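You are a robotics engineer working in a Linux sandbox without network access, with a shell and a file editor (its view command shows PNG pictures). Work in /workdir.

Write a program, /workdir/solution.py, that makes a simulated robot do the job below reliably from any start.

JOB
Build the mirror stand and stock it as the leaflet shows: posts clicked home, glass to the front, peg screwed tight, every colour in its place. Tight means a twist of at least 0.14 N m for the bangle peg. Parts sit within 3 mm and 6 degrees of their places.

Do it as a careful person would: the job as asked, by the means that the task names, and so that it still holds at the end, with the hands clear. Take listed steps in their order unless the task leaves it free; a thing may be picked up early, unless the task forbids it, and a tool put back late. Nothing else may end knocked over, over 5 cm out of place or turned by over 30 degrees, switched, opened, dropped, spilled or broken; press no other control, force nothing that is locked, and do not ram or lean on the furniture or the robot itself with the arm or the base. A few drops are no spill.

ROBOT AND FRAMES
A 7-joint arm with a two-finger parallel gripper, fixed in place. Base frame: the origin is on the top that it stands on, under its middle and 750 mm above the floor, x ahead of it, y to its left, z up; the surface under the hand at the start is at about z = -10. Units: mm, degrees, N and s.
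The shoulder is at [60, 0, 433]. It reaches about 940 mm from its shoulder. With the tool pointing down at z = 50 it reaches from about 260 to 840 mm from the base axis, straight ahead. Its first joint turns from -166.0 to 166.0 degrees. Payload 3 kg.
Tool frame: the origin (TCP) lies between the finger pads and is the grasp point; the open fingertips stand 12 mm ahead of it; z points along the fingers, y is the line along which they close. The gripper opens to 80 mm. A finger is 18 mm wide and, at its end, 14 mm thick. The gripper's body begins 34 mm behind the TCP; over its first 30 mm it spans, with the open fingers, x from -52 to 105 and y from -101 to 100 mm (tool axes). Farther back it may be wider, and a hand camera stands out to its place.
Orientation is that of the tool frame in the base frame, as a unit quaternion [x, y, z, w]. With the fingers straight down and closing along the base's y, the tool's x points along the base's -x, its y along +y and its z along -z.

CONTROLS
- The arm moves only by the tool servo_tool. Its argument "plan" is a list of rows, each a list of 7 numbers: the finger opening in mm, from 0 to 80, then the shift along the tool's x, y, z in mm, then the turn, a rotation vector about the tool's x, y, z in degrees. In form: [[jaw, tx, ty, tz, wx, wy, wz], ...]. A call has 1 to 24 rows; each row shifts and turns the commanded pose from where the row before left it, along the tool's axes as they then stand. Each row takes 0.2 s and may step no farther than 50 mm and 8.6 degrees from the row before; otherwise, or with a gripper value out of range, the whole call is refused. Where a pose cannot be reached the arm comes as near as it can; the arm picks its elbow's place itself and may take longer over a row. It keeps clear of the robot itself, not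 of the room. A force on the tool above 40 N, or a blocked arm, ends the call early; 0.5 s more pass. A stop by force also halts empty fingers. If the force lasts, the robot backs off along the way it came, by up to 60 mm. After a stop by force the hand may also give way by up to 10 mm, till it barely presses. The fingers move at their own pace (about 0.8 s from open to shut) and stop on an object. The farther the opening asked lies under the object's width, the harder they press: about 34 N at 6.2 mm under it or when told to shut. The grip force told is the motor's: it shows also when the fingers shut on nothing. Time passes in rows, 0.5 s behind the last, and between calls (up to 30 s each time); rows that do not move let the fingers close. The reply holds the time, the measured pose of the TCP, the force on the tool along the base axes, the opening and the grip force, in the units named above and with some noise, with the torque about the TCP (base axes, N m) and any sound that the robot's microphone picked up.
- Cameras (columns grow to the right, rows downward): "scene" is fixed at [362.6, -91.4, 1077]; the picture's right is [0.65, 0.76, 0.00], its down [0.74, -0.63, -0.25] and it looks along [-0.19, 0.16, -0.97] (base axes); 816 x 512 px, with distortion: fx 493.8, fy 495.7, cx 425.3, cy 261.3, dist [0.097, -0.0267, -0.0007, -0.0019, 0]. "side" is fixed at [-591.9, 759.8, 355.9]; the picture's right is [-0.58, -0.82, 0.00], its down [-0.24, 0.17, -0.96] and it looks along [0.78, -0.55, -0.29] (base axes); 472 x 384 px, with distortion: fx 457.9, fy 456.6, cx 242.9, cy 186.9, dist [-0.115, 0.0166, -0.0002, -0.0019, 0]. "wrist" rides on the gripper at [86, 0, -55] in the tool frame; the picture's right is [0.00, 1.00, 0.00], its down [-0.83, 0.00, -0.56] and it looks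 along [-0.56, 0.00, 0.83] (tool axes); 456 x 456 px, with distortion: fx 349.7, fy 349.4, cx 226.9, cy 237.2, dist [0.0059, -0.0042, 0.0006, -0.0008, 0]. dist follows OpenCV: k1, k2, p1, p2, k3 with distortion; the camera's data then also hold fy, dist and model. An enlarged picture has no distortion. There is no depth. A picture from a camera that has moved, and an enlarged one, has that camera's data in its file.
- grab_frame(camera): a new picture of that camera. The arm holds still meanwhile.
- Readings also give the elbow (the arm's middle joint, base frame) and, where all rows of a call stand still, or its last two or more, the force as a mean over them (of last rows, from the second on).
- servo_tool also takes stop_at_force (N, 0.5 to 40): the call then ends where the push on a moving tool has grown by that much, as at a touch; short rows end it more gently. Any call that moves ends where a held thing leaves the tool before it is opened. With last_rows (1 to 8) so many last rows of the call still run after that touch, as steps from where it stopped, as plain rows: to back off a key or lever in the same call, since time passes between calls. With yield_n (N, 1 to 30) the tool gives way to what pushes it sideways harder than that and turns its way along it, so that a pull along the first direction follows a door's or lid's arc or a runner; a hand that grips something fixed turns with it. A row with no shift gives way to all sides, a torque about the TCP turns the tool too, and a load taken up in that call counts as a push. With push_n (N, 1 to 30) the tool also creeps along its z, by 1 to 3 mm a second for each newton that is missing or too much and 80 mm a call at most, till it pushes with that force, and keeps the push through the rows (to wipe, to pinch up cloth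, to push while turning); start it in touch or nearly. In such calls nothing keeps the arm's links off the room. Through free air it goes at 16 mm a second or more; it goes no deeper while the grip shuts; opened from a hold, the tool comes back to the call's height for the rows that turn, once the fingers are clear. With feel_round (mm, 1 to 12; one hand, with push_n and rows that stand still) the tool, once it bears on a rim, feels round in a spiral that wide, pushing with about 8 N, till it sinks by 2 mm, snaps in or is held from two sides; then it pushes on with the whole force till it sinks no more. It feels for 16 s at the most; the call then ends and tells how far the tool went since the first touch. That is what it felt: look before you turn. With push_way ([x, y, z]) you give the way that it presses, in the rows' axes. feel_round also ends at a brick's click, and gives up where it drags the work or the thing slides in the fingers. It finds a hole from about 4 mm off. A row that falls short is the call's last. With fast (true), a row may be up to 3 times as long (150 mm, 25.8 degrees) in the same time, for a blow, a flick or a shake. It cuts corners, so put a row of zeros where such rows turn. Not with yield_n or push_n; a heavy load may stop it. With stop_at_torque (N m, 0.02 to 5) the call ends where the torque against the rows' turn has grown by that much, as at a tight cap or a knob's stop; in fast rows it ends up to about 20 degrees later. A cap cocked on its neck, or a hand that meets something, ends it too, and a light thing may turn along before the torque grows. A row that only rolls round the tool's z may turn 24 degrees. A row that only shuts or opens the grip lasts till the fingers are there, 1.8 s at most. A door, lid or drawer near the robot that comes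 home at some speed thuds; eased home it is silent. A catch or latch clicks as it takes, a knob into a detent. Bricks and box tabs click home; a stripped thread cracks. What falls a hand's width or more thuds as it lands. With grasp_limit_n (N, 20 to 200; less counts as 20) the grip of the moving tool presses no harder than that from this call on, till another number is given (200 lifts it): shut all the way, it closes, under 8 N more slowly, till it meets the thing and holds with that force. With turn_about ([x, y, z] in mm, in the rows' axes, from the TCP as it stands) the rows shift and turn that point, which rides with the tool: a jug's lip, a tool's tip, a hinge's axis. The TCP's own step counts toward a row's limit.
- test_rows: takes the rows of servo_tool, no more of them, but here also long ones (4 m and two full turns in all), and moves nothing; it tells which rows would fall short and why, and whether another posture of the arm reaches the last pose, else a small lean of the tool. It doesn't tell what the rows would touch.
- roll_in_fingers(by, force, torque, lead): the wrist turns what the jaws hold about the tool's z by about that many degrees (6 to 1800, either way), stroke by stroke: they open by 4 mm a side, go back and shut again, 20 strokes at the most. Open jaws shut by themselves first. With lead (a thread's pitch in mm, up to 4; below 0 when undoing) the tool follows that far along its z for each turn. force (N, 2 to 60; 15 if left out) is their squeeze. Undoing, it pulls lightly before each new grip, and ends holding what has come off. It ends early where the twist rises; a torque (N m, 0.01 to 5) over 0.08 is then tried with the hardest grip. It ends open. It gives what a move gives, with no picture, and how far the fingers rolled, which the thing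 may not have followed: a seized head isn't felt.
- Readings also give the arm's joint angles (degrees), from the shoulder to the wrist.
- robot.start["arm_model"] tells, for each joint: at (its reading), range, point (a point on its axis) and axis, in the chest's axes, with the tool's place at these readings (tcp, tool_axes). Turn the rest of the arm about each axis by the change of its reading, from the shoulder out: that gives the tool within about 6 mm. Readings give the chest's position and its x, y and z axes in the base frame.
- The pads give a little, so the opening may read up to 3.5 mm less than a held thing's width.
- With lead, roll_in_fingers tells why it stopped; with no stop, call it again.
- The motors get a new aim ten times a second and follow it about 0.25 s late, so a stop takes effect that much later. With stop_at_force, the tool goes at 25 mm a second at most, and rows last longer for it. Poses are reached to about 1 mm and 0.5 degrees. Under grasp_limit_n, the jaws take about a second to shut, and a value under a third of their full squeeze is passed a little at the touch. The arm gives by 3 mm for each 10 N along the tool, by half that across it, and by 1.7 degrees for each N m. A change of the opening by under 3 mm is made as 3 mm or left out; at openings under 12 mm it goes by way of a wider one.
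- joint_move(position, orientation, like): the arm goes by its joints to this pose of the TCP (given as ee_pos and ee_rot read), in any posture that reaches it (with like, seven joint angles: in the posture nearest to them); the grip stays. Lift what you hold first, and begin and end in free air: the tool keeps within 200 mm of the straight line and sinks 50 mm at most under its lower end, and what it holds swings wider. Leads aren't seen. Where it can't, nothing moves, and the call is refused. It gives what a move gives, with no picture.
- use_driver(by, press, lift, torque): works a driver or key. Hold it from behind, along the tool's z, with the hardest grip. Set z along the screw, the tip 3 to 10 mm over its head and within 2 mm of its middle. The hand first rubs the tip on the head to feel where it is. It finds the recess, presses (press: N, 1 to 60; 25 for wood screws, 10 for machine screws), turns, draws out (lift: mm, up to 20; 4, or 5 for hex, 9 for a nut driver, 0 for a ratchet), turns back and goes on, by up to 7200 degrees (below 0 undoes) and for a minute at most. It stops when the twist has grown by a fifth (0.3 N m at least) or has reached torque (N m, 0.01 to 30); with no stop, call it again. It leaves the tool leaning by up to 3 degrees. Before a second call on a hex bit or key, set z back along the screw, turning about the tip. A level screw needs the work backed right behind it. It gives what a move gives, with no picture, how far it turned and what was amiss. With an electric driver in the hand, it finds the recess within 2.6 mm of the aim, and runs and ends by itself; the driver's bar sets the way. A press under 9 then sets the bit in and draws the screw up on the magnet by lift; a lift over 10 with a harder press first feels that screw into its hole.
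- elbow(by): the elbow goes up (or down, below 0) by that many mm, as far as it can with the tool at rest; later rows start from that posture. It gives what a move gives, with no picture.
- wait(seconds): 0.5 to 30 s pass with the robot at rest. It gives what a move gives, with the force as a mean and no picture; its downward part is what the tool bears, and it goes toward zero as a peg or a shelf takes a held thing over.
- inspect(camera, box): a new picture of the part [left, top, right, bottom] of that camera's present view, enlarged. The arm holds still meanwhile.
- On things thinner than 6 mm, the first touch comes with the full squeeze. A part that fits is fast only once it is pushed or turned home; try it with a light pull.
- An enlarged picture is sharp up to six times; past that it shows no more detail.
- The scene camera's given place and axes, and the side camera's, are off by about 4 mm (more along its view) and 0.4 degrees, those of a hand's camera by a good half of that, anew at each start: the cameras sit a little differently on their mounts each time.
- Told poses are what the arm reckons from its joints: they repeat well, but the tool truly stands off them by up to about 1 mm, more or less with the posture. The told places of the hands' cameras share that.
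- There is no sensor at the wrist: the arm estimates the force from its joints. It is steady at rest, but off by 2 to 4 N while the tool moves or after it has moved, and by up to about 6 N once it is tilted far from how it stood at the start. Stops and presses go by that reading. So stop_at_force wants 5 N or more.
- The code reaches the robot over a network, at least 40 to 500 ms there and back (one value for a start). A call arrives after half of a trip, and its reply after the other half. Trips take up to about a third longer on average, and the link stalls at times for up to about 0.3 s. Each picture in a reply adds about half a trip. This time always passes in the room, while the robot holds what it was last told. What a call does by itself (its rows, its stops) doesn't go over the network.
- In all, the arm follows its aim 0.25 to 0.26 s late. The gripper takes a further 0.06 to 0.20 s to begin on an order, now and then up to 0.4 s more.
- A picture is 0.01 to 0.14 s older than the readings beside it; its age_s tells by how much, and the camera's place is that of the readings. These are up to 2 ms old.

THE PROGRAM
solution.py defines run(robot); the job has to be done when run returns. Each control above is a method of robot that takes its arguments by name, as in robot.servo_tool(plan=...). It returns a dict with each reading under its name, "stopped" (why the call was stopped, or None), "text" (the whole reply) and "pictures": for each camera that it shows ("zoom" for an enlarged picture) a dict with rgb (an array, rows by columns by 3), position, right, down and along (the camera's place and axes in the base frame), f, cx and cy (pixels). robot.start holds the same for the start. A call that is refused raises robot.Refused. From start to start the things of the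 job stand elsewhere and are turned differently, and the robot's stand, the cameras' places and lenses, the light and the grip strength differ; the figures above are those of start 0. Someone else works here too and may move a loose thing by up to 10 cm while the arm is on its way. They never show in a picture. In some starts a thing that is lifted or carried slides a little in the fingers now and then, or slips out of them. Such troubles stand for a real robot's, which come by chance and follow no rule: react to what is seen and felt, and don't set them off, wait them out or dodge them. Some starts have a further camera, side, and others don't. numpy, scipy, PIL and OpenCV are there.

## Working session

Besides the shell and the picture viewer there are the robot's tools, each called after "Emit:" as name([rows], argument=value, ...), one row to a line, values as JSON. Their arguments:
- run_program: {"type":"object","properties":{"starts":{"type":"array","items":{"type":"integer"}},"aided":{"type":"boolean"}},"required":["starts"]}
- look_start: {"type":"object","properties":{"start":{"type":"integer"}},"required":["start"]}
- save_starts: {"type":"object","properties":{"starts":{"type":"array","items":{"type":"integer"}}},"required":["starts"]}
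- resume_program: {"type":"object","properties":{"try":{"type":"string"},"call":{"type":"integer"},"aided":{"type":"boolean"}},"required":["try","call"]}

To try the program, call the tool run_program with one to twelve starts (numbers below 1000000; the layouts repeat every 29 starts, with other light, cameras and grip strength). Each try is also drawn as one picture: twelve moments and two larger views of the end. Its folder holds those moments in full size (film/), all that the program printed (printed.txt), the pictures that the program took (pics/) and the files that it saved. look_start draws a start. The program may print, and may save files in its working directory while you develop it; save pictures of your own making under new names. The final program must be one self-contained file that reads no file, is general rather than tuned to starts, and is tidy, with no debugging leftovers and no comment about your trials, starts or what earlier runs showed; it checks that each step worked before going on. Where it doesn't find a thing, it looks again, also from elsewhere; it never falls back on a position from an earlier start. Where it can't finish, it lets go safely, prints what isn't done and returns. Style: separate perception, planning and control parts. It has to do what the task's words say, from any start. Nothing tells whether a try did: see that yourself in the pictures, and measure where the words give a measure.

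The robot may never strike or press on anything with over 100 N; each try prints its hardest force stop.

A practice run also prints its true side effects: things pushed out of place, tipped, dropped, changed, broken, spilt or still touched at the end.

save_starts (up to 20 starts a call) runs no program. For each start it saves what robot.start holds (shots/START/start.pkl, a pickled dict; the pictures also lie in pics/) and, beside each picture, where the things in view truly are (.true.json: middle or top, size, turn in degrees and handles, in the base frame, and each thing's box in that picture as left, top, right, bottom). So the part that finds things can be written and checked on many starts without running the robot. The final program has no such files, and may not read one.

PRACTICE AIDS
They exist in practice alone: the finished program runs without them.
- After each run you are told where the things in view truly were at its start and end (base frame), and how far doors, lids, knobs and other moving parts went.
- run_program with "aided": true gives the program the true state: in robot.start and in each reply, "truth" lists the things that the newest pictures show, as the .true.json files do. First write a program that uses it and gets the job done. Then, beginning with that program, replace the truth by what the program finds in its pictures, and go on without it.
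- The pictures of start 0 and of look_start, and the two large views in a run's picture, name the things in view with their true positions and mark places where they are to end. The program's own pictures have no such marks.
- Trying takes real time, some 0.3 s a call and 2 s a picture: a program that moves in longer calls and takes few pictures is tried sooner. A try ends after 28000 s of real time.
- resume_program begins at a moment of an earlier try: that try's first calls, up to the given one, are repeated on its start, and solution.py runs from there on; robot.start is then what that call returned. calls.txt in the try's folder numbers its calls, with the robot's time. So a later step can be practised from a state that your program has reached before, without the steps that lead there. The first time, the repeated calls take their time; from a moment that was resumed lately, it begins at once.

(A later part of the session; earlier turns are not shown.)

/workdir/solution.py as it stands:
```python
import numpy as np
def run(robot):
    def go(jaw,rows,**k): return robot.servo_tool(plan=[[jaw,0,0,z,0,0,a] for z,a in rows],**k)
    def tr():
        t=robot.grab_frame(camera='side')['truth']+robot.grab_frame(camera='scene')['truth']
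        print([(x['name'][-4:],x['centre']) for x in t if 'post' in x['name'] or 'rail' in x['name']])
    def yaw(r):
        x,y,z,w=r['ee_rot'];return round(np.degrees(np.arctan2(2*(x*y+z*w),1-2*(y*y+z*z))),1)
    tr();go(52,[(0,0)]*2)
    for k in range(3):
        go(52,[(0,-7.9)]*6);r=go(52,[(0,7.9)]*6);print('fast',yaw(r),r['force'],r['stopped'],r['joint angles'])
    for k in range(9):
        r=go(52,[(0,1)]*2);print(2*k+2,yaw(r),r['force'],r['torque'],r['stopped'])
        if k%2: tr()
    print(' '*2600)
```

```bash
cd /workdir && cat dev/parts/64_hand.py dev/parts/70_job.py dev/dev.py dev/build.py dev/ed.py dev/p.sh dev/pl.sh dev/plant.py dev/tr.py dev/vis.py dev/ov.py
```

```text
TIGHT, SCREW_TWIST = 0.14, 0.36  # N m


class Fitter:
    """Takes parts and fits them into their seats."""

    def __init__(self, arm, world, scout):
        self.arm, self.world, self.scout = arm, world, scout
        self.part = self.held = None  # the part in the hand and its pose in the tool's frame

    def hold(self, part, held):
        self.part, self.held = part, held
        self.scout.load = Boxes() if part is None else part.kind.shape.boxes.at(held)

    def travel_to(self, tool, station):
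        q = solve_joints(tool[None], station.q)[0]
        if np.isnan(q).any():
            raise Setback("the arm does not reach there")
        self.scout.travel(q)

    def check_grip(self, width):
        if self.arm.width < width - 4.5:
            name = self.part.name
            self.hold(None, None)
            raise Setback(f"the {name} is not in the hand")

    def pick(self, part, take):
        arm = self.arm
        arm.jaw = take.opening
        self.travel_to(take.clear, take)
        planned, part.T = part.T, self.scout.check(part)
        if part.T is None:
            raise Setback(f"the {part.name} is not where it was")
        goal = part.kind.aligned(part.T, planned) @ take.grasp.T
        if max(np.divide(apart(goal, take.tool), (3, 4))) > 1:
            raise Setback(f"the {part.name} has shifted")
        way = unit(take.clear[:3, 3] - take.tool[:3, 3])
        arm.move(shifted(goal, way * BACK))
        blocked = arm.move(goal, step=5, stop_at_force=9)
        log('at grasp', blocked, (inv(goal) @ arm.tool)[:3, 3], rotvec(inv(goal) @ arm.tool))
        if blocked and apart(arm.tool, goal)[0] > 2:
            arm.move(take.clear)
            part.T = None
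            raise Setback(f"the fingers met something on their way to the {part.name}")
        arm.set_jaw(0)
        log('grip', arm.width, take.grasp.width, arm.reading['grip_force'], arm.force)
        if not -4.5 < arm.width - take.grasp.width < 3:
            arm.set_jaw(take.opening)
            arm.move(take.clear)
            part.T = None
            raise Setback(f"the fingers did not close on the {part.name}")
        miss = inv(arm.tool) @ goal
        self.hold(part, twist([miss[0, 3], 0, miss[2, 3], 0, rotvec(miss)[1], 0]) @ inv(take.grasp.T))
        rise, part.T = present_seat(part, part.T).entry + HOVER, None
        arm.nudge(rise * UP, step=10)
        self.check_grip(take.grasp.width)

    def look_at_held(self):
        kind = self.part.kind
        view = self.arm.look(kind.shape.boxes.at(self.arm.tool @ self.held).corners(), 14)
        held, score = fit_in_hand(view, kind, self.held)
        D = held @ inv(self.held)
        log('held', score, D[:3, 3], rotvec(D))
        keep('held', view=view, name=self.part.name, T=held, T0=self.held)
        self.hold(self.part, held)

    def lower(self, goal, entry, height):
        """Lowers the tool toward its goal, slowly where the part enters and lands; gives how far above the goal it ends."""
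        arm, foot = self.arm, self.held[:3, 3]
        arm.move(raised(goal, entry + 7))
        goal = shifted(goal, (goal - arm.tool)[:3, :3] @ foot * (1, 1, 0))  # makes up for a slight tilt of the hand
        arm.move(raised(goal, entry + 4))
        log('above', arm.tool[:3, 3] - goal[:3, 3], rotvec(arm.tool @ inv(goal)), arm.force)
        stopped = arm.move(raised(goal, max(height, entry - 6)), step=1.2, stop_at_force=6)
        log('enter', stopped, arm.tool[:3, 3] - goal[:3, 3], arm.force)
        if not stopped and height < entry - 6:
            if height < entry - 14:
                stopped = arm.move(raised(goal, height + 5), step=4, stop_at_force=10)
            stopped = stopped or arm.move(raised(goal, height), step=1.2, stop_at_force=6)
            log('down', stopped, arm.tool[:3, 3] - goal[:3, 3], arm.force)
        return arm.tool[2, 3] - goal[2, 3]

    def insert(self, goal, seat, height):
        """Brings the held part into its seat, trying round the aim where it lands on the rim."""
        ring = [pose(yaw=a)[:3, 0] * r for r in (1.2, 2.4) for a in (0, 180, 60, 240, 120, 300)]
        for offset in [np.zeros(3)] + ring:
            if self.lower(shifted(goal, pose(yaw=yaw_of(goal))[:3, :3] @ offset), seat.entry, height) < max(height + 1.5, seat.entry - 4):
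                return
            self.arm.nudge(5 * UP)
        raise Setback(f"the {self.part.name} does not go into its place")

    def press(self, force):
        self.arm.nudge(-UP * (5 + 0.35 * force), step=0.8, stop_at_force=max(5.0, force - max(0, self.arm.force[2])))

    def put(self, give, seat):
        arm, world, scout, part = self.arm, self.world, self.scout, self.part
        on_board = np.allclose(seat.T, world.seat(part).T)
        self.travel_to(raised(give.tool, seat.entry + HOVER - give.height), give)
        self.check_grip(give.grasp.width)
        foot = apply(seat.T, part.kind.shape.boxes.corners() * (1, 1, 0))
        if on_board:
            scout.track_board(foot)
            seat = world.seat(part)
        self.look_at_held()
        target = part.kind.aligned(seat.T, arm.tool @ self.held)
        goal = target @ inv(self.held)
        self.insert(goal, seat, give.height)
        if part.kind is PEG and on_board:
            self.screw()
        elif seat.press:
            self.press(seat.press)
            log('pressed', arm.tool[:3, 3] - goal[:3, 3], arm.force, arm.sounds)
        arm.set_jaw(give.opening)
        self.hold(None, None)
        part.T = target
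        arm.nudge(give.clear[:3, 3] - give.tool[:3, 3], step=12)
        if on_board:
            before = world.board
            scout.track_board(foot, part.kind.shape.boxes.at(target))
            part.T = world.board @ inv(before) @ target
        part.T = scout.check(part, seat if seat.entry else None)

    def screw(self):
        """Turns the peg stroke by stroke till the twist, as it falls away when the fingers open, is enough."""
        arm = self.arm
        start, turned = arm.tool, 0.0
        low, high = roll_range(start, arm.joints, self.world.obstacles())
        log('range', low, high)
        while turned < 360 * (STUD_TURNS + 3) and high > low:
            begin = yaw_of(inv(start) @ arm.tool)
            end = start @ pose(z=STUD_PITCH * min((turned + high - begin) / 360, STUD_TURNS), yaw=high)
            if arm.move(end, stop_at_torque=SCREW_TWIST):
                arm.move(arm.tool @ pose(yaw=1.5))
            turned += yaw_of(inv(start) @ arm.tool) - begin
            twisting = arm.reading["torque"][2]
            arm.set_jaw(52)
            log('stroke', turned, twisting, twisting - arm.reading["torque"][2], arm.tool[:3, 3] - start[:3, 3])
            if twisting - arm.reading["torque"][2] > 1.5 * TIGHT:
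                return
            arm.move(end @ pose(yaw=low - high))
            arm.set_jaw(0)
        raise Setback("the bangle peg does not get tight")


# ======================================================================= the job


class Job:
    def __init__(self, robot):
        self.arm, self.world = Arm(robot), World()
        self.scout = Scout(self.arm, self.world)
        self.fitter = Fitter(self.arm, self.world, self.scout)

    def next_move(self, parts):
        """Of a step's open parts, the first that is easy to move, else the least hard."""
        plans = []
        for part in parts:
            if part.T is None:
                self.scout.search(part)
            plans.append((*plan_move(self.world, part, self.world.seat(part)), part))
            if plans[-1][0] < DETOUR + 1:
                break
        return min(plans, key=lambda plan: plan[0])[1:]

    def work_on(self, parts):
        take, give, seat, part = self.next_move(parts)
        if take is None:
            raise Setback(f"there is no way to move the {part.name}")
        log('==', part.name, take.cost, give.cost, 'lean', take.grasp.lean, take.grasp.T[:3, 3], 'h', give.height, take.q, give.q)
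        self.fitter.pick(part, take)
        self.fitter.put(give, seat)
        if part.T is not None:
            off, angle = part.kind.misfit(part.T, self.world.seat(part).T)
            part.placed = off < 2.5 and angle < 5
            log('placed', part.name, part.placed, off, angle)

    def do_step(self, names):
        for _ in range(4 + 3 * len(names)):
            parts = [self.world.parts[name] for name in names if not self.world.parts[name].placed]
            if not parts:
                return
            mark(self)
            try:
                self.work_on(parts)
            except Setback as setback:
                print("Setback:", setback)
                self.recover()
        raise Setback("a step does not work out")

    def recover(self):
        if self.fitter.part is not None:
            raise Setback("holding")

    def do(self):
        if self.world.board is None:
            self.scout.survey()
        for names in STEPS:
            self.do_step(names)
# ---- dev only
import pickle,time,os,sys,json
np.set_printoptions(precision=2,suppress=True,linewidth=200)
CFG=json.load(open('/workdir/dev/cfg.json'))
KEPT=[];STATE={'n':0,'truth':[]};T0=time.time()
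def log(*a): print(f"[{STATE['n']}]",*[round(float(x),2) if isinstance(x,(float,np.floating)) else x for x in a])
def plain(o):
    if isinstance(o,View): return dict(_v=1,told=o.told,tool=o.tool,joints=o.joints,T=o.T,f=o.f,centre=o.centre,png=cv2.imencode('.png',o.rgb.astype(np.uint8))[1],blinds=plain(o.blinds))
    if isinstance(o,Boxes): return dict(_b=1,T=o.T,half=o.half)
    if isinstance(o,Shape): return dict(_s=1,rows=o.edges.rows,boxes=plain(o.boxes))
    if isinstance(o,World): return dict(_w=1,f={k:v for k,v in o.__dict__.items() if k!='parts'},p={n:{k:v for k,v in p.__dict__.items() if k!='kind'} for n,p in o.parts.items()})
    if isinstance(o,(list,tuple)): return [plain(x) for x in o]
    return copy.deepcopy(o)
def keep(tag,**k):
    with open('kept.pkl','ab') as f: pickle.dump(dict(tag=tag,n=STATE['n'],truth=STATE['truth'],**{a:plain(b) for a,b in k.items()}),f)
def mark(job):
    log('MARK',round(time.time()-T0),'s');keep('mark',world=job.world,mount=job.arm.calibration.__dict__,jaw=job.arm.jaw)
_call=Arm.call
def call(self,control,**k):
    STATE['n']+=1
    try: r=_call(self,control,**k)
    except Setback: STATE['n']-=1;raise
    if r.get('truth'): STATE['truth']=r['truth']
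    extra={a:b for a,b in r.items() if not a.startswith('stopped in row') and a not in ('taken','stops so far') and 'joints allow' not in a and 'times; it' not in a and a not in ('stopped','text','clock','ee_pos','ee_rot','force','mean force','torque','grip_width','grip_force','joint angles','elbow','truth','pictures','chest position','chest axes')}
    if extra or (r['stopped'] and 'as much as' not in r['stopped']): log('  <',control,extra,r['stopped'] if r['stopped'] and 'as much as' not in r['stopped'] else '')
    return r
Arm.call=call
def truth_pose(t,kind):
    c=t['centre'];lying=t['tilt']>30
    if not lying: return pose(*c,t['yaw'])@pose(z=-kind.height/2)
    y=t['yaw']-(90 if 'brush' in t['name'] else 0)
    return pose(*c,y)@turn(y=t['tilt'])@pose(z=-kind.height/2)
if CFG.get('aided'):
    def find_parts(self,only=None):
        W=self.world
        if only is None: keep('survey',views=self.views,world=W)
        self.arm.overview();tr=list(STATE['truth'])
        tr+=[t for t in SEEN.values() if not any(t['name']==u['name'] for u in tr)]
        keep('truth',all=tr)
        for t in tr:
            n=t['name']
            if 'post' in n:
                if norm(apply(inv(W.board),t['centre'])[:2])<130: continue
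                n='first post' if apply(inv(W.parts_tray),t['centre'])[0]>-30 else 'second post'
            p=W.parts[n]
            if only in (None,p):
                p.T=pose(60)@pose(yaw=.3)@pose(-60)@truth_pose(t,p.kind)
                for z in (0,6,14):
                    if t['tilt']<2 and abs(p.T[2,3]-W.table-z)<2.9: log(n,'dz',p.T[2,3]-W.table-z);p.T[2,3]=W.table+z
    SEEN={}
    _look=Arm.look
    def look(self,*a):
        v=_look(self,*a);SEEN.update({(t['name'],str(t['centre']) if 'post' in t['name'] else ''):t for t in STATE['truth']});return v
    Arm.look=look
    Scout.find_parts=find_parts;Scout.search=find_parts
if 'run' in globals(): _run=run
else: _run=lambda robot: Job(robot).do()
_init=Job.__init__
def init(self,robot):
    _init(self,robot);STATE['job']=self
    if CFG.get('resume'):
        path,n=CFG['resume'];STATE['n']=n
        f=open(f'/workdir/runs/{path}/kept.pkl','rb')
        while True:
            d=pickle.load(f)
            if d['tag']=='mark' and d['n']==n: break
        self.world.__dict__.update(d['world']['f'])
        for k,v in d['world']['p'].items(): self.world.parts[k].__dict__.update(v)
        self.arm.calibration.__dict__,self.arm.jaw=d['mount'],d['jaw']
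        import glob
        self.arm.lenses={c:json.load(open(f'/workdir/runs/{CFG.get("first",path)}/pics/000_{c}.json'))|{'rgb':cv2.imread(f'/workdir/runs/{CFG.get("first",path)}/pics/000_{c}.png')} for c in ('wrist','scene')}
        Scout.survey=lambda self:None
Job.__init__=init
def run(robot):
    try: _run(robot)
    except Setback as e: print('ENDED',e)
    job=STATE['job'];mark(job)
    if job.world.board is not None: np.save('board.npy',job.world.board)
    print(' '*2600);print('open:',[n for n,p in job.world.parts.items() if not p.placed],round(time.time()-T0),'s')
import glob,sys
src=''.join(open(f).read() for f in sorted(glob.glob('/workdir/dev/parts/*.py')))
open('/workdir/dev/sol.py','w').write(src+'\nnp.set_printoptions(precision=2,suppress=True,linewidth=200)\nVERBOSE=[1]\ndef log(*a):\n    if VERBOSE: print(*[round(float(x),2) if isinstance(x,(float,np.floating)) else x for x in a])\ndef keep(*a,**k): pass\n')
if len(sys.argv)>1:
    extra='' if sys.argv[1]=='final' else '\n\n'+''.join(open('/workdir/dev/'+a).read() for a in sys.argv[1:])
    open('/workdir/solution.py','w').write(src+extra)
def sub(path,a,b,n=1):
    import glob
    if '/' not in path: path=glob.glob(f'/workdir/dev/parts/{path}*')[0]
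    s=open(path).read();assert a in s,(path,a);open(path,'w').write(s.replace(a,b) if n==0 else s.replace(a,b,n))
def between(path,a,b,new):
    import glob
    if '/' not in path: path=glob.glob(f'/workdir/dev/parts/{path}*')[0]
    s=open(path).read();i=s.index(a);j=len(s) if b is None else s.index(b,i+1);open(path,'w').write(s[:i]+new+s[j:])
d=$(ls -d /workdir/runs/${1}* | tail -1); echo $d; sed 's/  */ /g' $d/printed.txt | grep -v '^ *$' | cut -c1-${2:-200}
cd /workdir/dev; python3 build.py; export OMP_NUM_THREADS=1 OPENBLAS_NUM_THREADS=1
a=("$@"); n=${#a[@]}; h=$((n/2))
(python3 plant.py ${a[@]:0:$h} > /tmp/a.txt 2>&1 &  python3 plant.py ${a[@]:$h} > /tmp/b.txt 2>&1; wait); cat /tmp/a.txt /tmp/b.txt | awk 'NF>2'
from vis import *
from tr import truth
import time,sys
LAY=pickle.load(open('/workdir/dev/lay.pkl','rb'))
def truth_pose(t,kind):
    c=t['centre'];lying=t['tilt']>30
    if not lying: return pose(*c,t['yaw'])@pose(z=-kind.height/2)
    y=t['yaw']-(90 if 'brush' in t['name'] else 0)
    return pose(*c,y)@turn(y=t['tilt'])@pose(z=-kind.height/2)
def world_of(s):
    W=World();T=truth(s);d={t['name']:t for t in T};z=d['mirror']['foot_top_z'][0]
    B,A,S=[t.copy() for t in LAY[s]];B[2,3]=z-6+BOARD_THICKNESS
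    W.board=B;W.parts_tray=truth_pose(d['mirror'],MIRROR)@pose(0,-95);W.stock_tray=truth_pose(d['white blusher brush'],BLUSHER_BRUSH)@pose(20,-90);W.stock_tray[2,3]=z
    W.leaflet=B@pose(0,172,-21)@turn(x=-30)
    posts=iter(['second post','first post'])
    for t in T:
        p=W.parts[next(posts) if 'post' in t['name'] else t['name']];p.T=truth_pose(t,p.kind)
    return W
def seats(W): return {n:W.seat(W.parts[n]) for st in STEPS for n in st}
if __name__=='__main__':
  for s in map(int,sys.argv[1:]):
    W=world_of(s);t0=time.time();out=[];S=seats(W)
    for step in map(list,STEPS):
      while step:
        plans=[]
        for n in step:
            p=W.parts[n];opt=[g for g in p.kind.grasps if g.lean<1 or 'peg' not in n]
            plans.append((plan_move(W,p,S[n],opt),n,opt))
            if plans[-1][0][0]<6: break
        (c,a,b,to),n,opt=min(plans,key=lambda x:x[0][0]);step.remove(n);p=W.parts[n];seat=S[n]
        if a is None: out.append(f"**{n[:12]}:T{len(stations(W,p,present_seat(p,p.T),p.kind.grasps,True))}G{len(stations(W,p,seat,opt,False))}")
        elif c>6: out.append(f"{n[:8]}:{c:.0f}/l{a.grasp.lean:.0f}"+('/RE' if to is not seat else ''))
        p.T=seat.T
    print(s,round(time.time()-t0),' '.join(out),flush=True)
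import json,glob,pickle
def truth(s):
    out=[]
    for c in ('scene','side','wrist'):
        try: T=json.load(open(f'/workdir/shots/{s}/pics/000_{c}.true.json'))['things']
        except Exception: continue
        for t in T:
            if not any(o['name']==t['name'] and o['centre']==t['centre'] for o in out): out.append(t)
    return out
from sol import *
from mont import mont
import pickle,json,glob
def load_pic(path):
    d=json.load(open(path[:-4]+'.json'));d['rgb']=cv2.imread(path)[...,::-1];return d
def draw(view,items,s=1,trust=None):
    im=cv2.resize(np.ascontiguousarray(view.rgb[...,::-1]).astype(np.uint8),None,fx=s,fy=s,interpolation=cv2.INTER_CUBIC)
    for shape,T in items:
        rows=shape.visible(apply(inv(T),view.eye))
        for u,v in (view.project(apply(T,rows[:,:3]))+.5)*s-.5:
            if abs(u)<5000 and abs(v)<5000: cv2.circle(im,(int(u*16),int(v*16)),12,(0,255,0),-1,cv2.LINE_AA,4)
    return im
def ortho(view,T,x0,x1,y0,y1,res,grid=10):
    xs=np.arange(x0,x1,res);ys=np.arange(y1,y0,-res);X,Y=np.meshgrid(xs,ys)
    im=sample(view.rgb,view.project(apply(T,np.dstack([X,Y,0*X]))))[...,::-1]
    im=np.ascontiguousarray(255*(im/255)**.75).astype(np.uint8)
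    if grid:
      o=im.copy()
      for g in np.arange(np.ceil(x0/grid)*grid,x1,grid):
        u=int(round((g-x0)/res));cv2.line(o,(u,0),(u,9999),(0,255,0),1)
      for g in np.arange(np.ceil(y0/grid)*grid,y1,grid):
        u=int(round((y1-g)/res));cv2.line(o,(0,u),(9999,u),(0,255,0),1)
      im=cv2.addWeighted(im,.75,o,.25,0)
      for g in np.arange(np.ceil(x0/grid)*grid,x1,grid): cv2.putText(im,'%g'%g,(int((g-x0)/res)+1,10),0,.33,(0,255,255))
      for g in np.arange(np.ceil(y0/grid)*grid,y1,grid): cv2.putText(im,'%g'%g,(0,int((y1-g)/res)-1),0,.33,(0,255,255))
    return im
def revive(d,mount=None):
    v=View.__new__(View);v.__dict__.update(d);v.blinds=Boxes();v._edge_maps={}
    if mount is not None: v.T=v.told@mount
    return v
def unplain(o):
    if isinstance(o,list): return [unplain(x) for x in o]
    if not isinstance(o,dict): return o
    if '_b' in o: return Boxes(o['T'],o['half'])
    if '_s' in o: return Shape(Edges(np.pad(o['rows'],((0,0),(0,14-o['rows'].shape[1])))),unplain(o['boxes']))
    if '_v' in o:
        t=o['told'];v=View(dict(right=t[:3,0],down=t[:3,1],along=t[:3,2],position=t[:3,3],f=o['f'],cx=o['centre'][0],cy=o['centre'][1],rgb=cv2.imdecode(o['png'],1)))
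        v.T=o['T'];v.tool=o.get('tool');v.joints=o.get('joints');v.blinds=unplain(o['blinds']);return v
    if '_w' in o:
        W=World();W.__dict__.update(o['f'])
        for k,v in o['p'].items(): W.parts[k].__dict__.update(v)
        return W
    return {k:unplain(v) for k,v in o.items()}
def kept(run,*tags):
    f=open(glob.glob(f'/workdir/runs/{int(run):03d}_*/kept.pkl')[0],'rb')
    while True:
        try: d=pickle.load(f)
        except EOFError: return
        if d['tag'] in tags: yield unplain(d)
import sys
from vis import *
ns=list(map(int,sys.argv[2:]));ims=[];lab=[]
for d in kept(sys.argv[1],'check','held','seat'):
    if d['n'] in ns:
        sh=d['shape'] if d['tag']=='seat' else KINDS[d['name']].shape
        v=d['view'];F=v.tool if d['tag']=='held' else np.eye(4)
        v.rgb=255*(v.rgb/255)**.8
        im=draw(v,[(sh,F@d['T'])],1.3);i0=draw(v,[(sh,F@d['T0'])],1.3)
        m=(i0[...,1].astype(int)-i0[...,0]>120)&(i0[...,2]<90);im[m]=(0,0,255)
        ims.append(im);lab.append(f"{d['tag']} {d['n']}")
mont(ims,min(3,len(ims)),'/tmp/a.png',1,lab)
```

View /workdir/start0/pics/000_scene.png

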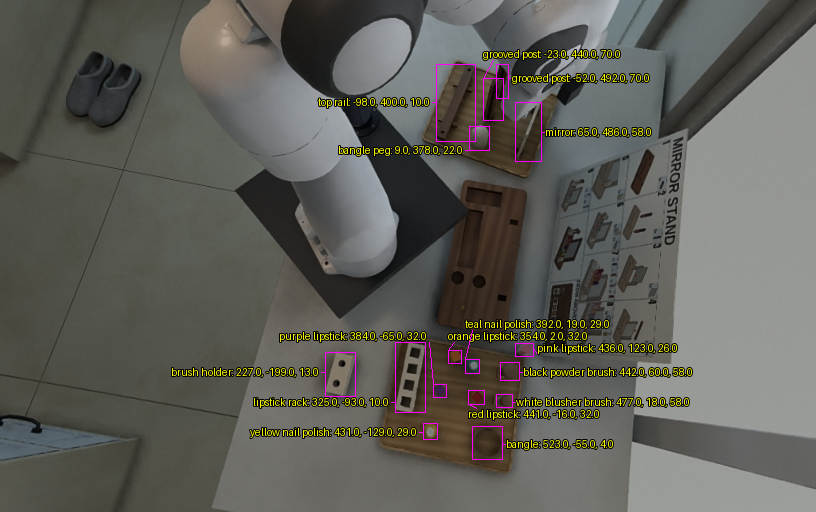

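```bash
cd /workdir && ls runs/ runs/018_start16 runs/018_start16/film runs/011_start16/pics | head -120; sh dev/p.sh 018 220 | head -150
```

```text
runs/:
003_start5
004_start22
005_start22
006_start2
007_start2
008_start0
009_start16
010_start16
011_start16
012_start16
013_start16
014_start16
015_start16
016_start16
017_start16
018_start16
019_start16

runs/011_start16/pics:
000_scene.json
000_scene.png
000_side.json
000_side.png
000_wrist.json
000_wrist.png
003_zoom.json
003_zoom.png
006_zoom.json
006_zoom.png
011_zoom.json
011_zoom.png
015_zoom.json
015_zoom.png
018_zoom.json
018_zoom.png
024_zoom.json
024_zoom.png
027_zoom.json
027_zoom.png
031_zoom.json
031_zoom.png
032_zoom.json
032_zoom.png
033_zoom.json
033_zoom.png
036_zoom.json
036_zoom.png
038_zoom.json
038_zoom.png
043_zoom.json
043_zoom.png
049_zoom.json
049_zoom.png
053_zoom.json
053_zoom.png
058_zoom.json
058_zoom.png
059_zoom.json
059_zoom.png
063_zoom.json
063_zoom.png
074_zoom.json
074_zoom.png
075_zoom.json
075_zoom.png
086_zoom.json
086_zoom.png
088_zoom.json
088_zoom.png
091_zoom.json
091_zoom.png
101_zoom.json
101_zoom.png
102_zoom.json
102_zoom.png

runs/018_start16:
board.npy
calls.txt
film
film.png
kept.pkl
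pics
printed.txt
solution.py

runs/018_start16/film:
00_93s.png
01_111s.png
02_133s.png
03_158s.png
04_188s.png
05_224s.png
06_267s.png
07_315s.png
08_369s.png
09_440s.png
10_522s.png
11_593s.png
/workdir/runs/018_start16
[87] MARK 59 s
[87] == mirror 0.07 1.08 lean 0.0 [ 15. -0. 105.] h 0.0 [ 49.28 25.47 0. 146.24 0. 8.29 -40.72] [ 2.22 15.3 3.44 166.51 27.02 -2. -114.83]
[89] check mirror 0.85 1.0 [-1.14 1.51 0.14] [-0.06 0.05 0.65]
[91] at grasp False [-0.48 -0.43 0.3 ] [0.2 0.03 0.18]
[92] grip 6.0 6 40.5 [-3.01 -1.57 2.27]
[95] board 0.79 [ 0.57 -0.72 0. ] 0.08
[96] held 0.82 [ 0.29 -0.17 0.13] [-0.07 0.11 -0.23]
[98] above [ -0.02 0.08 129.8 ] [-0.3 0.01 -0.26] [-2.5 -0.4 -1.3]
[99] enter False [ -0.23 0.27 120.47] [-3.9 -0.7 0.6]
[100] down True [-0.38 0.85 28.64] [-4.2 -3.1 -2. ]
[101] pressed [ 0.01 1.56 20.01] [-4. -3.6 0.1] 
[104] board 0.76 [0.4 1.43 0. ] 0.15
[105] check mirror 0.74 0.74 [-0.83 -0.14 0.39] [-0.5 0.18 -0.04]
[105] placed mirror True 0.85 0.53
[105] MARK 93 s
[105] == top rail 0.33 0.44 lean 14.0 [-25.73 0. 8.91] h 0.0 [ 71.26 39.33 1.36 140.29 -20.39 14.65 -177.2 ] [ -18.13 7.26 17.16 163.98 49.64 15.59 -143.38]
[108] check top rail 0.87 1.0 [-1.75 1.09 -0.31] [ 0.21 -0.01 0.69]
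[110] at grasp False [0.86 0.35 1.69] [-0.09 -0.15 0.16]
[111] grip 22.0 22 40.8 [-3.25 -0.65 0.98]
[116] board 0.82 [-0.41 0.22 0. ] 0.09
[117] held 0.83 [-0.11 -0.13 -0.24] [-0.08 -0.07 -0.29]
[119] above [ 0.2 -0.23 14.42] [-0.41 0.18 -0.16] [-2.8 0.4 1.2]
[120] enter False [ 0.5 -0.8 4.06] [-3.8 -0.6 1.2]
[121] down False [ 0.32 -0.56 0.46] [-3.3 -0.6 1.8]
[122] pressed [ 0.37 -0.64 0.36] [-2.5 -1.2 0.7] 
[125] board 0.84 [0.11 0.15 0. ] -0.07
[126] check top rail 0.8 1.0 [ 0.51 -0.29 0.04] [ 0.01 0.51 -0.08]
[126] placed top rail True 0.64 0.52
[126] MARK 128 s
[126] == bangle peg 0.08 2.2 lean 0.0 [ 0. 0. 33.] h 0.0 [ 55.97 37.1 0. 157.04 0. -14.14 -34.03] [-10.38 37.19 -21.73 164.84 -33.86 -23.68 14.96]
[129] check bangle peg 0.83 1.0 [-1.34 1.82 -0.07] [-0.01 0.01 -0.21]
[131] at grasp False [0.51 0.3 0.14] [-0.19 0.1 -0.03]
[132] grip 40.0 39 40.9 [-3.21 -1.47 1.51]
[137] board 0.84 [ 0.52 -1.13 0. ] -0.21
[138] held 0.89 [ 0.77 -0.15 0.38] [0.06 0.3 0.01]
[140] above [ 0.05 0.39 15.51] [-0.04 0.27 -0.01] [-3.5 0.1 1.6]
[141] enter False [0.25 0.09 5.78] [-3.8 -2. 1.9]
[142] down True [-0.15 -0.07 3.07] [-3.7 -2.8 -5.6]
[142] range -90.0 5.0
[144] < servo_tool {'stops so far': '1, the hardest at 46 N'} stopped in row 1: the force on the tool passed its limit at 46 N (the readings are from after the stop); the commanded pose is now the measured one
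[144] stroke 5.19 0.26 0.14 [-0.14 -0.78 -0.59]
[145] < servo_tool {'stops so far': '1, the hardest at 46 N'} 
[146] < servo_tool {'stops so far': '1, the hardest at 46 N'} 
[147] < servo_tool {'stops so far': '1, the hardest at 46 N'} 
[148] < servo_tool {'stops so far': '1, the hardest at 46 N'} 
[148] stroke 100.27 0.26 -0.03 [ 0.09 -1.39 -1.34]
[149] < servo_tool {'stops so far': '1, the hardest at 46 N'} 
[150] < servo_tool {'stops so far': '1, the hardest at 46 N'} 
[151] < servo_tool {'stops so far': '1, the hardest at 46 N'} 
[152] < servo_tool {'stops so far': '1, the hardest at 46 N'} 
[152] stroke 195.74 0.2 -0.08 [ 1.44 -0.3 -0.5 ]
[153] < servo_tool {'stops so far': '1, the hardest at 46 N'} 
[154] < servo_tool {'stops so far': '1, the hardest at 46 N'} 
[155] < servo_tool {'stops so far': '1, the hardest at 46 N'} 
[156] < servo_tool {'stops so far': '1, the hardest at 46 N'} 
[156] stroke 291.07 0.02 -0.12 [ 0.71 -0.39 -0.42]
[157] < servo_tool {'stops so far': '1, the hardest at 46 N'} 
[158] < servo_tool {'stops so far': '1, the hardest at 46 N'} 
[159] < servo_tool {'stops so far': '2, the hardest at 49 N'} stopped in row 12: the force on the tool passed its limit at 49 N (the readings are from after the stop); the commanded pose is now the measured one
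[160] < servo_tool {'stops so far': '3, the hardest at 49 N'} stopped in row 1: the force on the tool passed its limit at 45 N (the readings are from after the stop); the commanded pose is now the measured one
[161] < servo_tool {'stops so far': '3, the hardest at 49 N'} 
[161] stroke 385.35 -0.01 -0.08 [ 0.39 -1.47 -1.85]
[162] < servo_tool {'stops so far': '3, the hardest at 49 N'} 
[163] < servo_tool {'stops so far': '3, the hardest at 49 N'} 
[164] < servo_tool {'stops so far': '3, the hardest at 49 N'} 
[165] < servo_tool {'stops so far': '3, the hardest at 49 N'} 
[165] stroke 480.57 0.22 0.04 [ 0.74 -0.67 -1.62]
[166] < servo_tool {'stops so far': '3, the hardest at 49 N'} 
[167] < servo_tool {'stops so far': '3, the hardest at 49 N'} 
[168] < servo_tool {'stops so far': '3, the hardest at 49 N'} 
[169] < servo_tool {'stops so far': '3, the hardest at 49 N'} 
[169] stroke 576.07 0.14 -0.01 [ 0.88 -0.45 -1.81]
[170] < servo_tool {'stops so far': '3, the hardest at 49 N'} 
[171] < servo_tool {'stops so far': '3, the hardest at 49 N'} 
[172] < servo_tool {'stops so far': '3, the hardest at 49 N'} 
[173] < servo_tool {'stops so far': '3, the hardest at 49 N'} 
[173] stroke 671.43 0.1 0.01 [ 1.8 1.04 -1.48]
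[174] < servo_tool {'stops so far': '3, the hardest at 49 N'} 
[175] < servo_tool {'stops so far': '3, the hardest at 49 N'} 
[176] < servo_tool {'stops so far': '3, the hardest at 49 N'} 
[177] < servo_tool {'stops so far': '3, the hardest at 49 N'} 
[177] stroke 766.9 0.16 -0.05 [ 1.28 1.13 -1.38]
[178] < servo_tool {'stops so far': '3, the hardest at 49 N'} 
[179] < servo_tool {'stops so far': '3, the hardest at 49 N'} 
[180] < servo_tool {'stops so far': '4, the hardest at 49 N'} stopped in row 11: the force on the tool passed its limit at 45 N (the readings are from after the stop); the commanded pose is now the measured one
[181] < servo_tool {'stops so far': '4, the hardest at 49 N'} 
[182] < servo_tool {'stops so far': '4, the hardest at 49 N'} 
[182] stroke 840.84 0.2 -0.01 [ 1.32 -0.5 -2.15]
[183] < servo_tool {'stops so far': '4, the hardest at 49 N'} 
[184] < servo_tool {'stops so far': '4, the hardest at 49 N'} 
[185] < servo_tool {'stops so far': '4, the hardest at 49 N'} 
[186] < servo_tool {'stops so far': '4, the hardest at 49 N'} 
[186] stroke 936.17 0.16 0.0 [ 0.63 0.56 -2.99]
[187] < servo_tool {'stops so far': '4, the hardest at 49 N'} 
[188] < servo_tool {'stops so far': '4, the hardest at 49 N'} 
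[189] < servo_tool {'stops so far': '4, the hardest at 49 N'} 
[190] < servo_tool {'stops so far': '4, the hardest at 49 N'} 
[190] stroke 1031.74 0.24 -0.06 [ 0.94 0.26 -3.28]
[191] < servo_tool {'stops so far': '4, the hardest at 49 N'} 
[192] < servo_tool {'stops so far': '4, the hardest at 49 N'} 
[193] < servo_tool {'stops so far': '4, the hardest at 49 N'} stopped in row 7: the torque grew by the amount asked; the commanded pose is now the measured one
[194] < servo_tool {'stops so far': '4, the hardest at 49 N'} 
[195] < servo_tool {'stops so far': '4, the hardest at 49 N'} 
[195] stroke 1083.63 0.36 0.34 [-0.86 -0.16 -3.79]
[196] < servo_tool {'stops so far': '4, the hardest at 49 N'} 
[197] < servo_tool {'stops so far': '4, the hardest at 49 N'} 
[198] board 0.71 [0.87 0.74 0. ] -0.31
[199] check bangle peg 0.95 1.0 [-0.57 -0.69 0.08] [ 0.54 -0.38 0.16]
[199] placed bangle peg True 1.19 0.66
[199] MARK 278 s
[199] == lipstick rack 0.59 1.23 lean 0.0 [ 0. 0. 25.] h 2.0 [-67.82 39.82 11.71 154.75 28.48 -15.82 90.67] [ 66.11 44.03 -28.29 155.68 128.46 24.87 -89.34]
[200] < servo_tool {'stops so far': '4, the hardest at 49 N'} 
[201] < servo_tool {'stops so far': '4, the hardest at 49 N'} 
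[202] check lipstick rack 0.78 0.96 [ 1.59 1.3 -0.18] [-0.09 0.08 0.68]
[203] < servo_tool {'stops so far': '4, the hardest at 49 N'} 
[204] < servo_tool {'stops so far': '4, the hardest at 49 N'} 
[204] at grasp False [1.17 1.47 0.02] [ 0.11 -0.13 -0.37]
[205] < servo_tool {'stops so far': '4, the hardest at 49 N'} 
[205] grip 12.4 13.4 41.3 [-2.21 0.09 0.54]
[206] < servo_tool {'stops so far': '4, the hardest at 49 N'} 
[207] < servo_tool {'stops so far': '4, the hardest at 49 N'} 
[208] < servo_tool {'stops so far': '4, the hardest at 49 N'} 
[209] < servo_tool {'stops so far': '4, the hardest at 49 N'} 
[210] < servo_tool {'stops so far': '4, the hardest at 49 N'} 
[211] board 0.78 [-0.63 0.21 0. ] 0.0
[212] held 0.85 [ 0.09 -0.15 0.45] [ 0.02 0.5 -0.11]
[213] < servo_tool {'stops so far': '4, the hardest at 49 N'} 
[214] < servo_tool {'stops so far': '4, the hardest at 49 N'} 
[214] above [-0.65 0.19 15.85] [-0.08 0.09 0.51] [-3.4 0.6 1.9]
[215] < servo_tool {'stops so far': '4, the hardest at 49 N'} 
[215] enter True [-0.6 -1.1 10.63] [-2.6 -0.4 1.3]
[216] < servo_tool {'stops so far': '4, the hardest at 49 N'} 
[217] < servo_tool {'stops so far': '4, the hardest at 49 N'} 
[218] < servo_tool {'stops so far': '4, the hardest at 49 N'} 
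[218] above [-1.16 -0.21 16.66] [0.03 0.09 0.4 ] [-3.8 0.4 0.8]
[219] < servo_tool {'stops so far': '4, the hardest at 49 N'} 
[219] enter True [-1.3 -0.3 12.74] [-3.3 0.2 1.9]
[220] < servo_tool {'stops so far': '4, the hardest at 49 N'} 
[221] < servo_tool {'stops so far': '4, the hardest at 49 N'} 
[222] < servo_tool {'stops so far': '4, the hardest at 49 N'} 
[222] above [-0.96 -0.12 16.05] [-0.2 0.09 0.29] [-4. -1.5 2.2]
[223] < servo_tool {'stops so far': '4, the hardest at 49 N'} 
[223] enter True [-1.22 -1.01 10.63] [-1.1 -2.3 2.5]
[224] < servo_tool {'stops so far': '4, the hardest at 49 N'} 
[225] < servo_tool {'stops so far': '4, the hardest at 49 N'} 
[226] < servo_tool {'stops so far': '4, the hardest at 49 N'} 
[226] above [-1.28 -0. 16.05] [ 0.26 -0.01 0.29] [-2.8 0.2 2.1]
[227] < servo_tool {'stops so far': '4, the hardest at 49 N'} 
[227] enter False [-0.27 -0.18 6.61] [ 2.3 -1.3 0.6]
```

View /workdir/runs/018_start16/film.png

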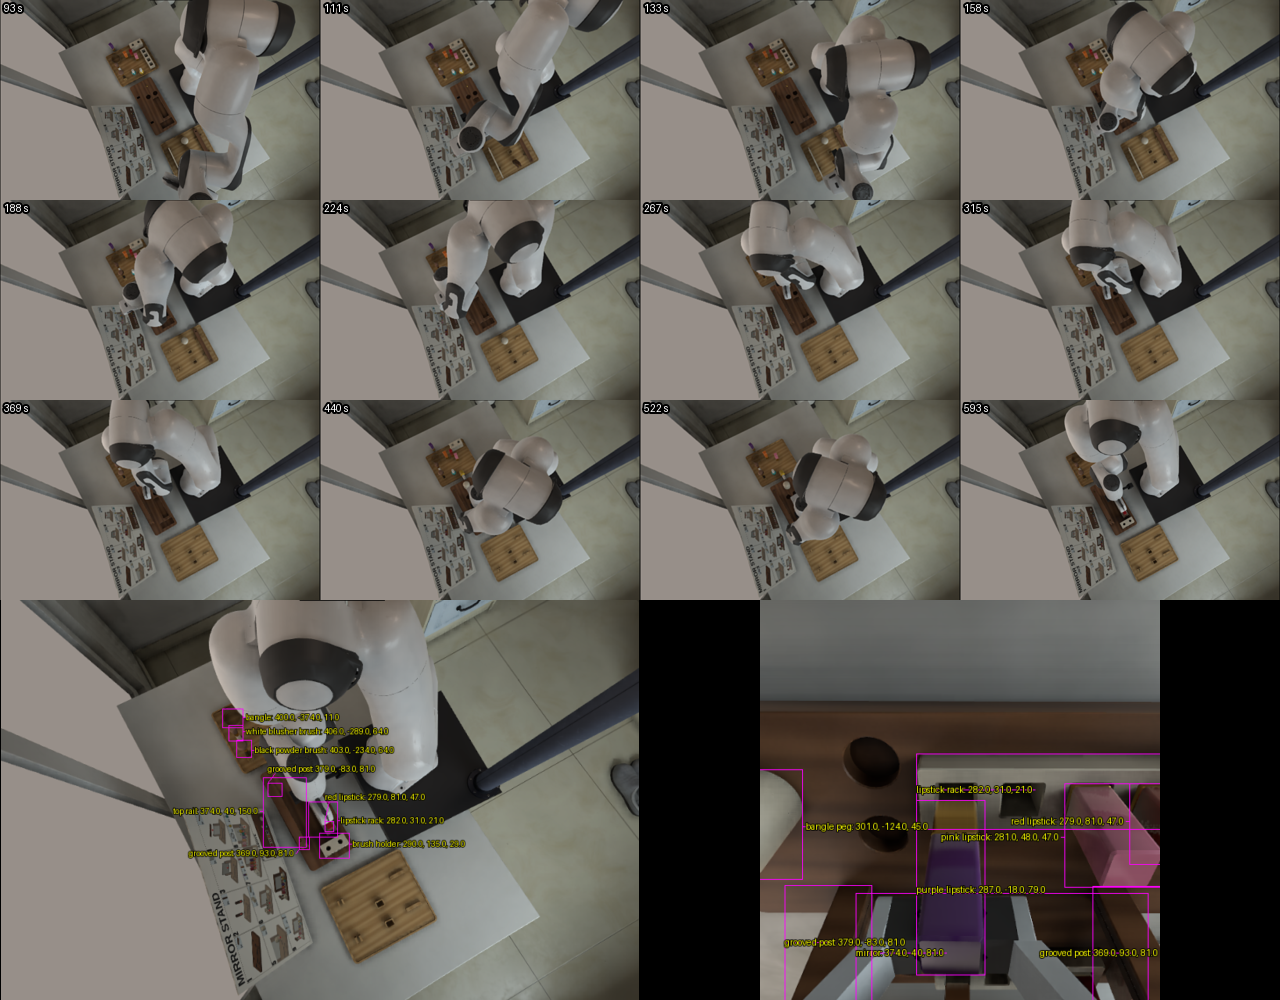

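```bash
cd /workdir && sh dev/p.sh 018 220 | grep -v 'stops so far.: .4, the hardest at 49 N.} *$' | tail -62; sed -n 130,146p runs/018_start16/calls.txt | cut -c1-250
```

```text
[226] above [-1.28 -0. 16.05] [ 0.26 -0.01 0.29] [-2.8 0.2 2.1]
[227] enter False [-0.27 -0.18 6.61] [ 2.3 -1.3 0.6]
[228] down False [-0.11 -0.27 3. ] [ 1.7 -2.5 1.8]
[231] board 0.58 [ 0.39 -2.07 0. ] 0.15
[232] check lipstick rack 0.75 0.83 [-0.71 1.03 1.27] [ 0.13 -1.99 -0.1 ]
[232] placed lipstick rack True 2.0 2.0
[232] MARK 344 s
[232] == brush holder 0.62 1.37 lean 7.0 [-0. -0.37 46.98] h 0.0 [-79.51 37.82 11.01 142.3 0. -1.55 -73.89] [ 23.02 31.62 2.86 165.28 -6.36 -10.46 -151.52]
[236] check brush holder 0.87 1.0 [1.74 1.34 0.59] [ 0.05 -0.12 0.47]
[238] at grasp False [-0.36 0.41 0.33] [-0.17 -0.02 -0.03]
[239] grip 35.3 36 40.5 [-1.92 0.17 1.05]
[246] board 0.73 [-2.65 1.1 0. ] -0.24
[247] held 0.81 [-0.45 -0.14 1.05] [ 0.01 -0.07 0.05]
[249] above [-0.76 -1.46 16.86] [-0.18 0.27 0.04] [-3.5 -0.2 1.9]
[250] enter False [-0.62 -0.97 7.65] [0. 0.8 3. ]
[251] down False [-0.54 -0.92 1.14] [ 1.6 -0.1 1.6]
[254] board 0.66 [0.53 0.24 0. ] 0.04
[255] check brush holder 0.84 0.91 [ 0.51 -0.26 1.2 ] [0.29 0.17 0.1 ]
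[255] placed brush holder True 1.38 0.35
[255] MARK 390 s
[255] == red lipstick 1.37 0.79 lean 0.0 [ 0. 0. 65.] h 0.0 [-56.24 32.48 0. 145.3 0. 2.22 -48.24] [ 62.26 30.11 -19.16 157.78 124.12 11.47 -82.17]
[259] check red lipstick 0.76 1.0 [ 3.13 1.14 -0.16] [0.03 0.18 0.08]
Setback: the red lipstick has shifted
[259] MARK 399 s
[259] == red lipstick 0.07 0.79 lean 0.0 [ 0. 0. 65.] h 0.0 [-55.46 32.55 -0.24 145.06 0. 2.52 -47.75] [ 62.26 30.11 -19.16 157.78 124.12 11.47 -82.17]
[261] check red lipstick 0.77 1.0 [-0.65 0.18 -0.14] [ 0.06 0.12 -0.06]
[263] at grasp False [-0.53 -1.17 -1.27] [-0.18 0.27 -0.14]
[264] grip 18.3 19 41.0 [-2.87 0.29 0.87]
[269] board 0.75 [ 1.65 -0.4 -0. ] 0.0
[270] held 0.8 [-0.42 -0. 0.1 ] [-0.19 0.32 -0.02]
[272] above [-1.8 -0.68 29.15] [-0.02 0.37 0.52] [-2.8 -0.1 0.4]
[273] enter False [-1.27 -0.7 19.1 ] [-3.4 0.5 1.4]
[275] down False [-1.32 -1.11 1.32] [-1.1 0.9 -0.5]
[278] board 0.7 [-0.07 0.58 0. ] 0.02
[279] check red lipstick 0.79 0.77 [ 0.37 -0.2 -1.53] [0.55 0.53 0.73]
[279] placed red lipstick True 1.77 1.05
[279] MARK 438 s
[279] == pink lipstick 0.22 2.72 lean 0.0 [ 0. 0. 71.] h 16.0 [-55.45 29.57 0. 152.23 0. -1.8 40.55] [ 38.21 23.51 -6.67 158.73 128.26 3.38 -99.28]
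[282] check pink lipstick 0.76 1.0 [ 2.06 1.04 -0.06] [ 0.12 -0.1 0.03]
[284] at grasp False [-0.56 -0.14 -0.48] [ 0.09 0.28 -0.19]
[285] grip 18.0 19 41.2 [-3.43 -1.19 1.38]
[289] board 0.72 [-0.11 -1.13 0. ] 0.07
[290] held 0.76 [ 0.03 -0.05 -0.08] [-0.13 0.2 -0.02]
[292] above [-1.73 -0.7 29.53] [0.03 0.31 0.2 ] [-2.8 -0.9 0.9]
[293] enter False [-1.19 -0.5 19.98] [-1.6 0.9 1.1]
[294] down False [-1.1 -0.7 17.67] [-2.1 0.7 1.2]
[297] board 0.76 [-0.01 0.86 0. ] -0.04
[298] check pink lipstick 0.83 0.8 [ 0.12 -0.22 2.8 ] [ 0.65 -1.98 0.48]
[298] placed pink lipstick False 3.06 2.14
[298] MARK 473 s
[298] == purple lipstick 0.07 0.89 lean 0.0 [ 0. 0. 65.] h 0.0 [ -53.56 42.44 0. 120.17 0. 17.39 -166.56] [ 40.73 30.41 -21.3 158.97 125.39 13.04 -107.05]
[302] check purple lipstick 0.75 1.0 [3.02 2.99 0.01] [-0.15 0.14 0.28]
Setback: the purple lipstick has shifted
[302] MARK 480 s
[302] == purple lipstick 0.08 0.89 lean 0.0 [ 0. 0. 65.] h 0.0 [-52.75 42.38 -0.3 120.33 0. 17.26 -76.25] [ 40.73 30.41 -21.3 158.97 125.39 13.04 -107.05]
[304] check purple lipstick 0.72 1.0 [ 0.05 -0.38 -0.12] [ 0.17 0.11 -0.74]
[306] at grasp False [-0.16 -1.37 -0.57] [ 0.1 0.1 -0.1]
[307] grip 18.7 19 41.3 [-2.39 -1.35 2.32]
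Setback: joint_move was refused: it found no way there; nothing moved
ENDED holding
[310] MARK 504 s
open: ['pink lipstick', 'orange lipstick', 'purple lipstick', 'teal nail polish', 'yellow nail polish', 'bangle', 'black powder brush', 'white blusher brush'] 504 s
130 238.3 s servo_tool
131 241.2 s servo_tool
132 242.8 s servo_tool
133 243.8 s servo_tool
134 248.1 s servo_tool
135 253.1 s servo_tool
136 258.5 s joint_move
137 258.6 s inspect
138 258.9 s inspect
139 260.0 s servo_tool
140 260.8 s servo_tool
141 263.1 s servo_tool
142 264.4 s servo_tool
143 265.2 s servo_tool
144 266.9 s servo_tool
145 269.8 s servo_tool
146 271.4 s servo_tool
```

```bash
cd /workdir; grep -l test_rows runs/*/calls.txt; grep -h -i "test_rows" -A3 runs/00[3-7]*/solution.py | head -30; grep -h -i -E "short|reach" runs/00[3-7]*/printed.txt | cut -c1-420 | awk '!s[substr($0,length($0)-30)]++' | head -12
```

```text
runs/005_start22/calls.txt
runs/008_start0/calls.txt
        r=robot.test_rows(plan=[[80,*map(float,D[:3,3]),*map(float,np.degrees(Rot.from_matrix(D[:3,:3]).as_rotvec()))]])
        print(p,yaw,pi,{k:v for k,v in r.items() if k not in('truth',)},round(time.time()-t0,1))
    B=down([300,-300,350],100,0)
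    A.last=robot.joint_move(position=list(B[:3,3]),orientation=list(Rot.from_matrix(B[:3,:3]).as_quat()),like=[-10,0,-40,130,0,40,-150])
[178, 0, 15] 0 0 {'stopped': None, 'text': 'would fall short: row 1 (row 1: joint 1, 2 at its end (1 is at the shoulder); short by 467.0 mm and 113.0 degrees; no clear posture reaches the last pose from here)', 'would fall short': 'row 1 (row 1: joint 1, 2 at its end (1 is at the shoulder); short by 467.0 mm and 113.0 degrees; no clear posture reaches the last pose from here)', 'pictures': {}} 30.6
[178, 0, 15] 0 30 {'stopped': None, 'text': 'would fall short: row 1 (row 1: joint 1, 2 at its end (1 is at the shoulder); short by 466.0 mm and 120.0 degrees; no clear posture reaches the last pose from here; it does with the tool turned by [-18.0, 21.0, 11.0] degrees about the base axes)', 'would fall short': 'row 1 (row 1: joint 1, 2 at its end (1 is at the shoulder); short by 466.0 mm and 120.0 degrees; no clear 
[178, 0, 15] 0 -30 {'stopped': None, 'text': 'would fall short: row 1 (row 1: joint 1, 2 at its end (1 is at the shoulder); short by 467.0 mm and 112.0 degrees; no clear posture reaches the last pose from here)', 'would fall short': 'row 1 (row 1: joint 1, 2 at its end (1 is at the shoulder); short by 467.0 mm and 112.0 degrees; no clear posture reaches the last pose from here)', 'pictures': {}} 31.2
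[178, -17, 15] 90 0 {'stopped': None, 'text': 'would fall short: row 1 (row 1: joint 1, 2 at its end (1 is at the shoulder); short by 453.0 mm and 26.0 degrees; no clear posture reaches the last pose from here)', 'would fall short': 'row 1 (row 1: joint 1, 2 at its end (1 is at the shoulder); short by 453.0 mm and 26.0 degrees; no clear posture reaches the last pose from here)', 'pictures': {}} 31.4
[-130, 130, 300] 135 0 {'stopped': None, 'text': 'would fall short: row 1 (row 1: joint 1, 2 at its end (1 is at the shoulder); short by 597.0 mm and 25.0 degrees; no clear posture reaches the last pose from here)', 'would fall short': 'row 1 (row 1: joint 1, 2 at its end (1 is at the shoulder); short by 597.0 mm and 25.0 degrees; no clear posture reaches the last pose from here)', 'pictures': {}} 31.6
[900, 0, 100] 0 0 {'stopped': None, 'text': 'would fall short: row 1 (row 1: the arm is stretched; short by 48.0 mm and 7.0 degrees; no clear posture reaches the last pose from here)', 'would fall short': 'row 1 (row 1: the arm is stretched; short by 48.0 mm and 7.0 degrees; no clear posture reaches the last pose from here)', 'pictures': {}} 32.0
[260, 0, 15] 0 0 {'stopped': None, 'text': 'would fall short: row 1 (row 1: joint 1, 2 at its end (1 is at the shoulder); short by 467.0 mm and 113.0 degrees; another posture of the arm reaches the last pose)', 'would fall short': 'row 1 (row 1: joint 1, 2 at its end (1 is at the shoulder); short by 467.0 mm and 113.0 degrees; another posture of the arm reaches the last pose)', 'pictures': {}} 32.2
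[220, 0, 15] 180 0 {'stopped': None, 'text': 'would fall short: row 1 (row 1: joint 1, 2 at its end (1 is at the shoulder); short by 463.0 mm and 67.0 degrees; another posture of the arm reaches the last pose)', 'would fall short': 'row 1 (row 1: joint 1, 2 at its end (1 is at the shoulder); short by 463.0 mm and 67.0 degrees; another posture of the arm reaches the last pose)', 'pictures': {}} 32.4
```

```bash
cd /workdir && grep -h "'text'" runs/005_start22/printed.txt | grep -v "would fall short: row" | cut -c1-300 | head -3; grep -n -B2 -A6 test_rows runs/008_start0/solution.py | cut -c1-220 | head -30
```

```text
1245-        for G in [shifted(T,via),T]+[shifted(T,np.array(d)*k) for k in range(1,23)]:
1246-            D=inv(at)@G;rows.append([float(v) for v in (jaw,*D[:3,3],*rotvec(D))]);at=G
1247:        print(name,T[:3,3],d,robot.test_rows(plan=rows)['text'][:260])
1248-    probe('A fingers',(100,0,100),pose(190,190,85)@DOWN,(-2,0,0))
1249-    probe('A fingers y',(100,0,100),pose(120,250,85,90)@DOWN,(0,-2,0))
1250-    probe('B palm top',(100,0,100),pose(215,190,100,90)@DOWN,(0,0,-2))
1251-    probe('B cam top',(100,0,100),pose(220,190,90,0)@DOWN,(0,0,-2))
1252-    probe('C trunk cam in',(100,0,100),pose(300,0,90,0)@DOWN,(-4,0,0))
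1253-    probe('C trunk cam side',(100,0,100),pose(300,0,90,90)@DOWN,(-4,0,0))
```

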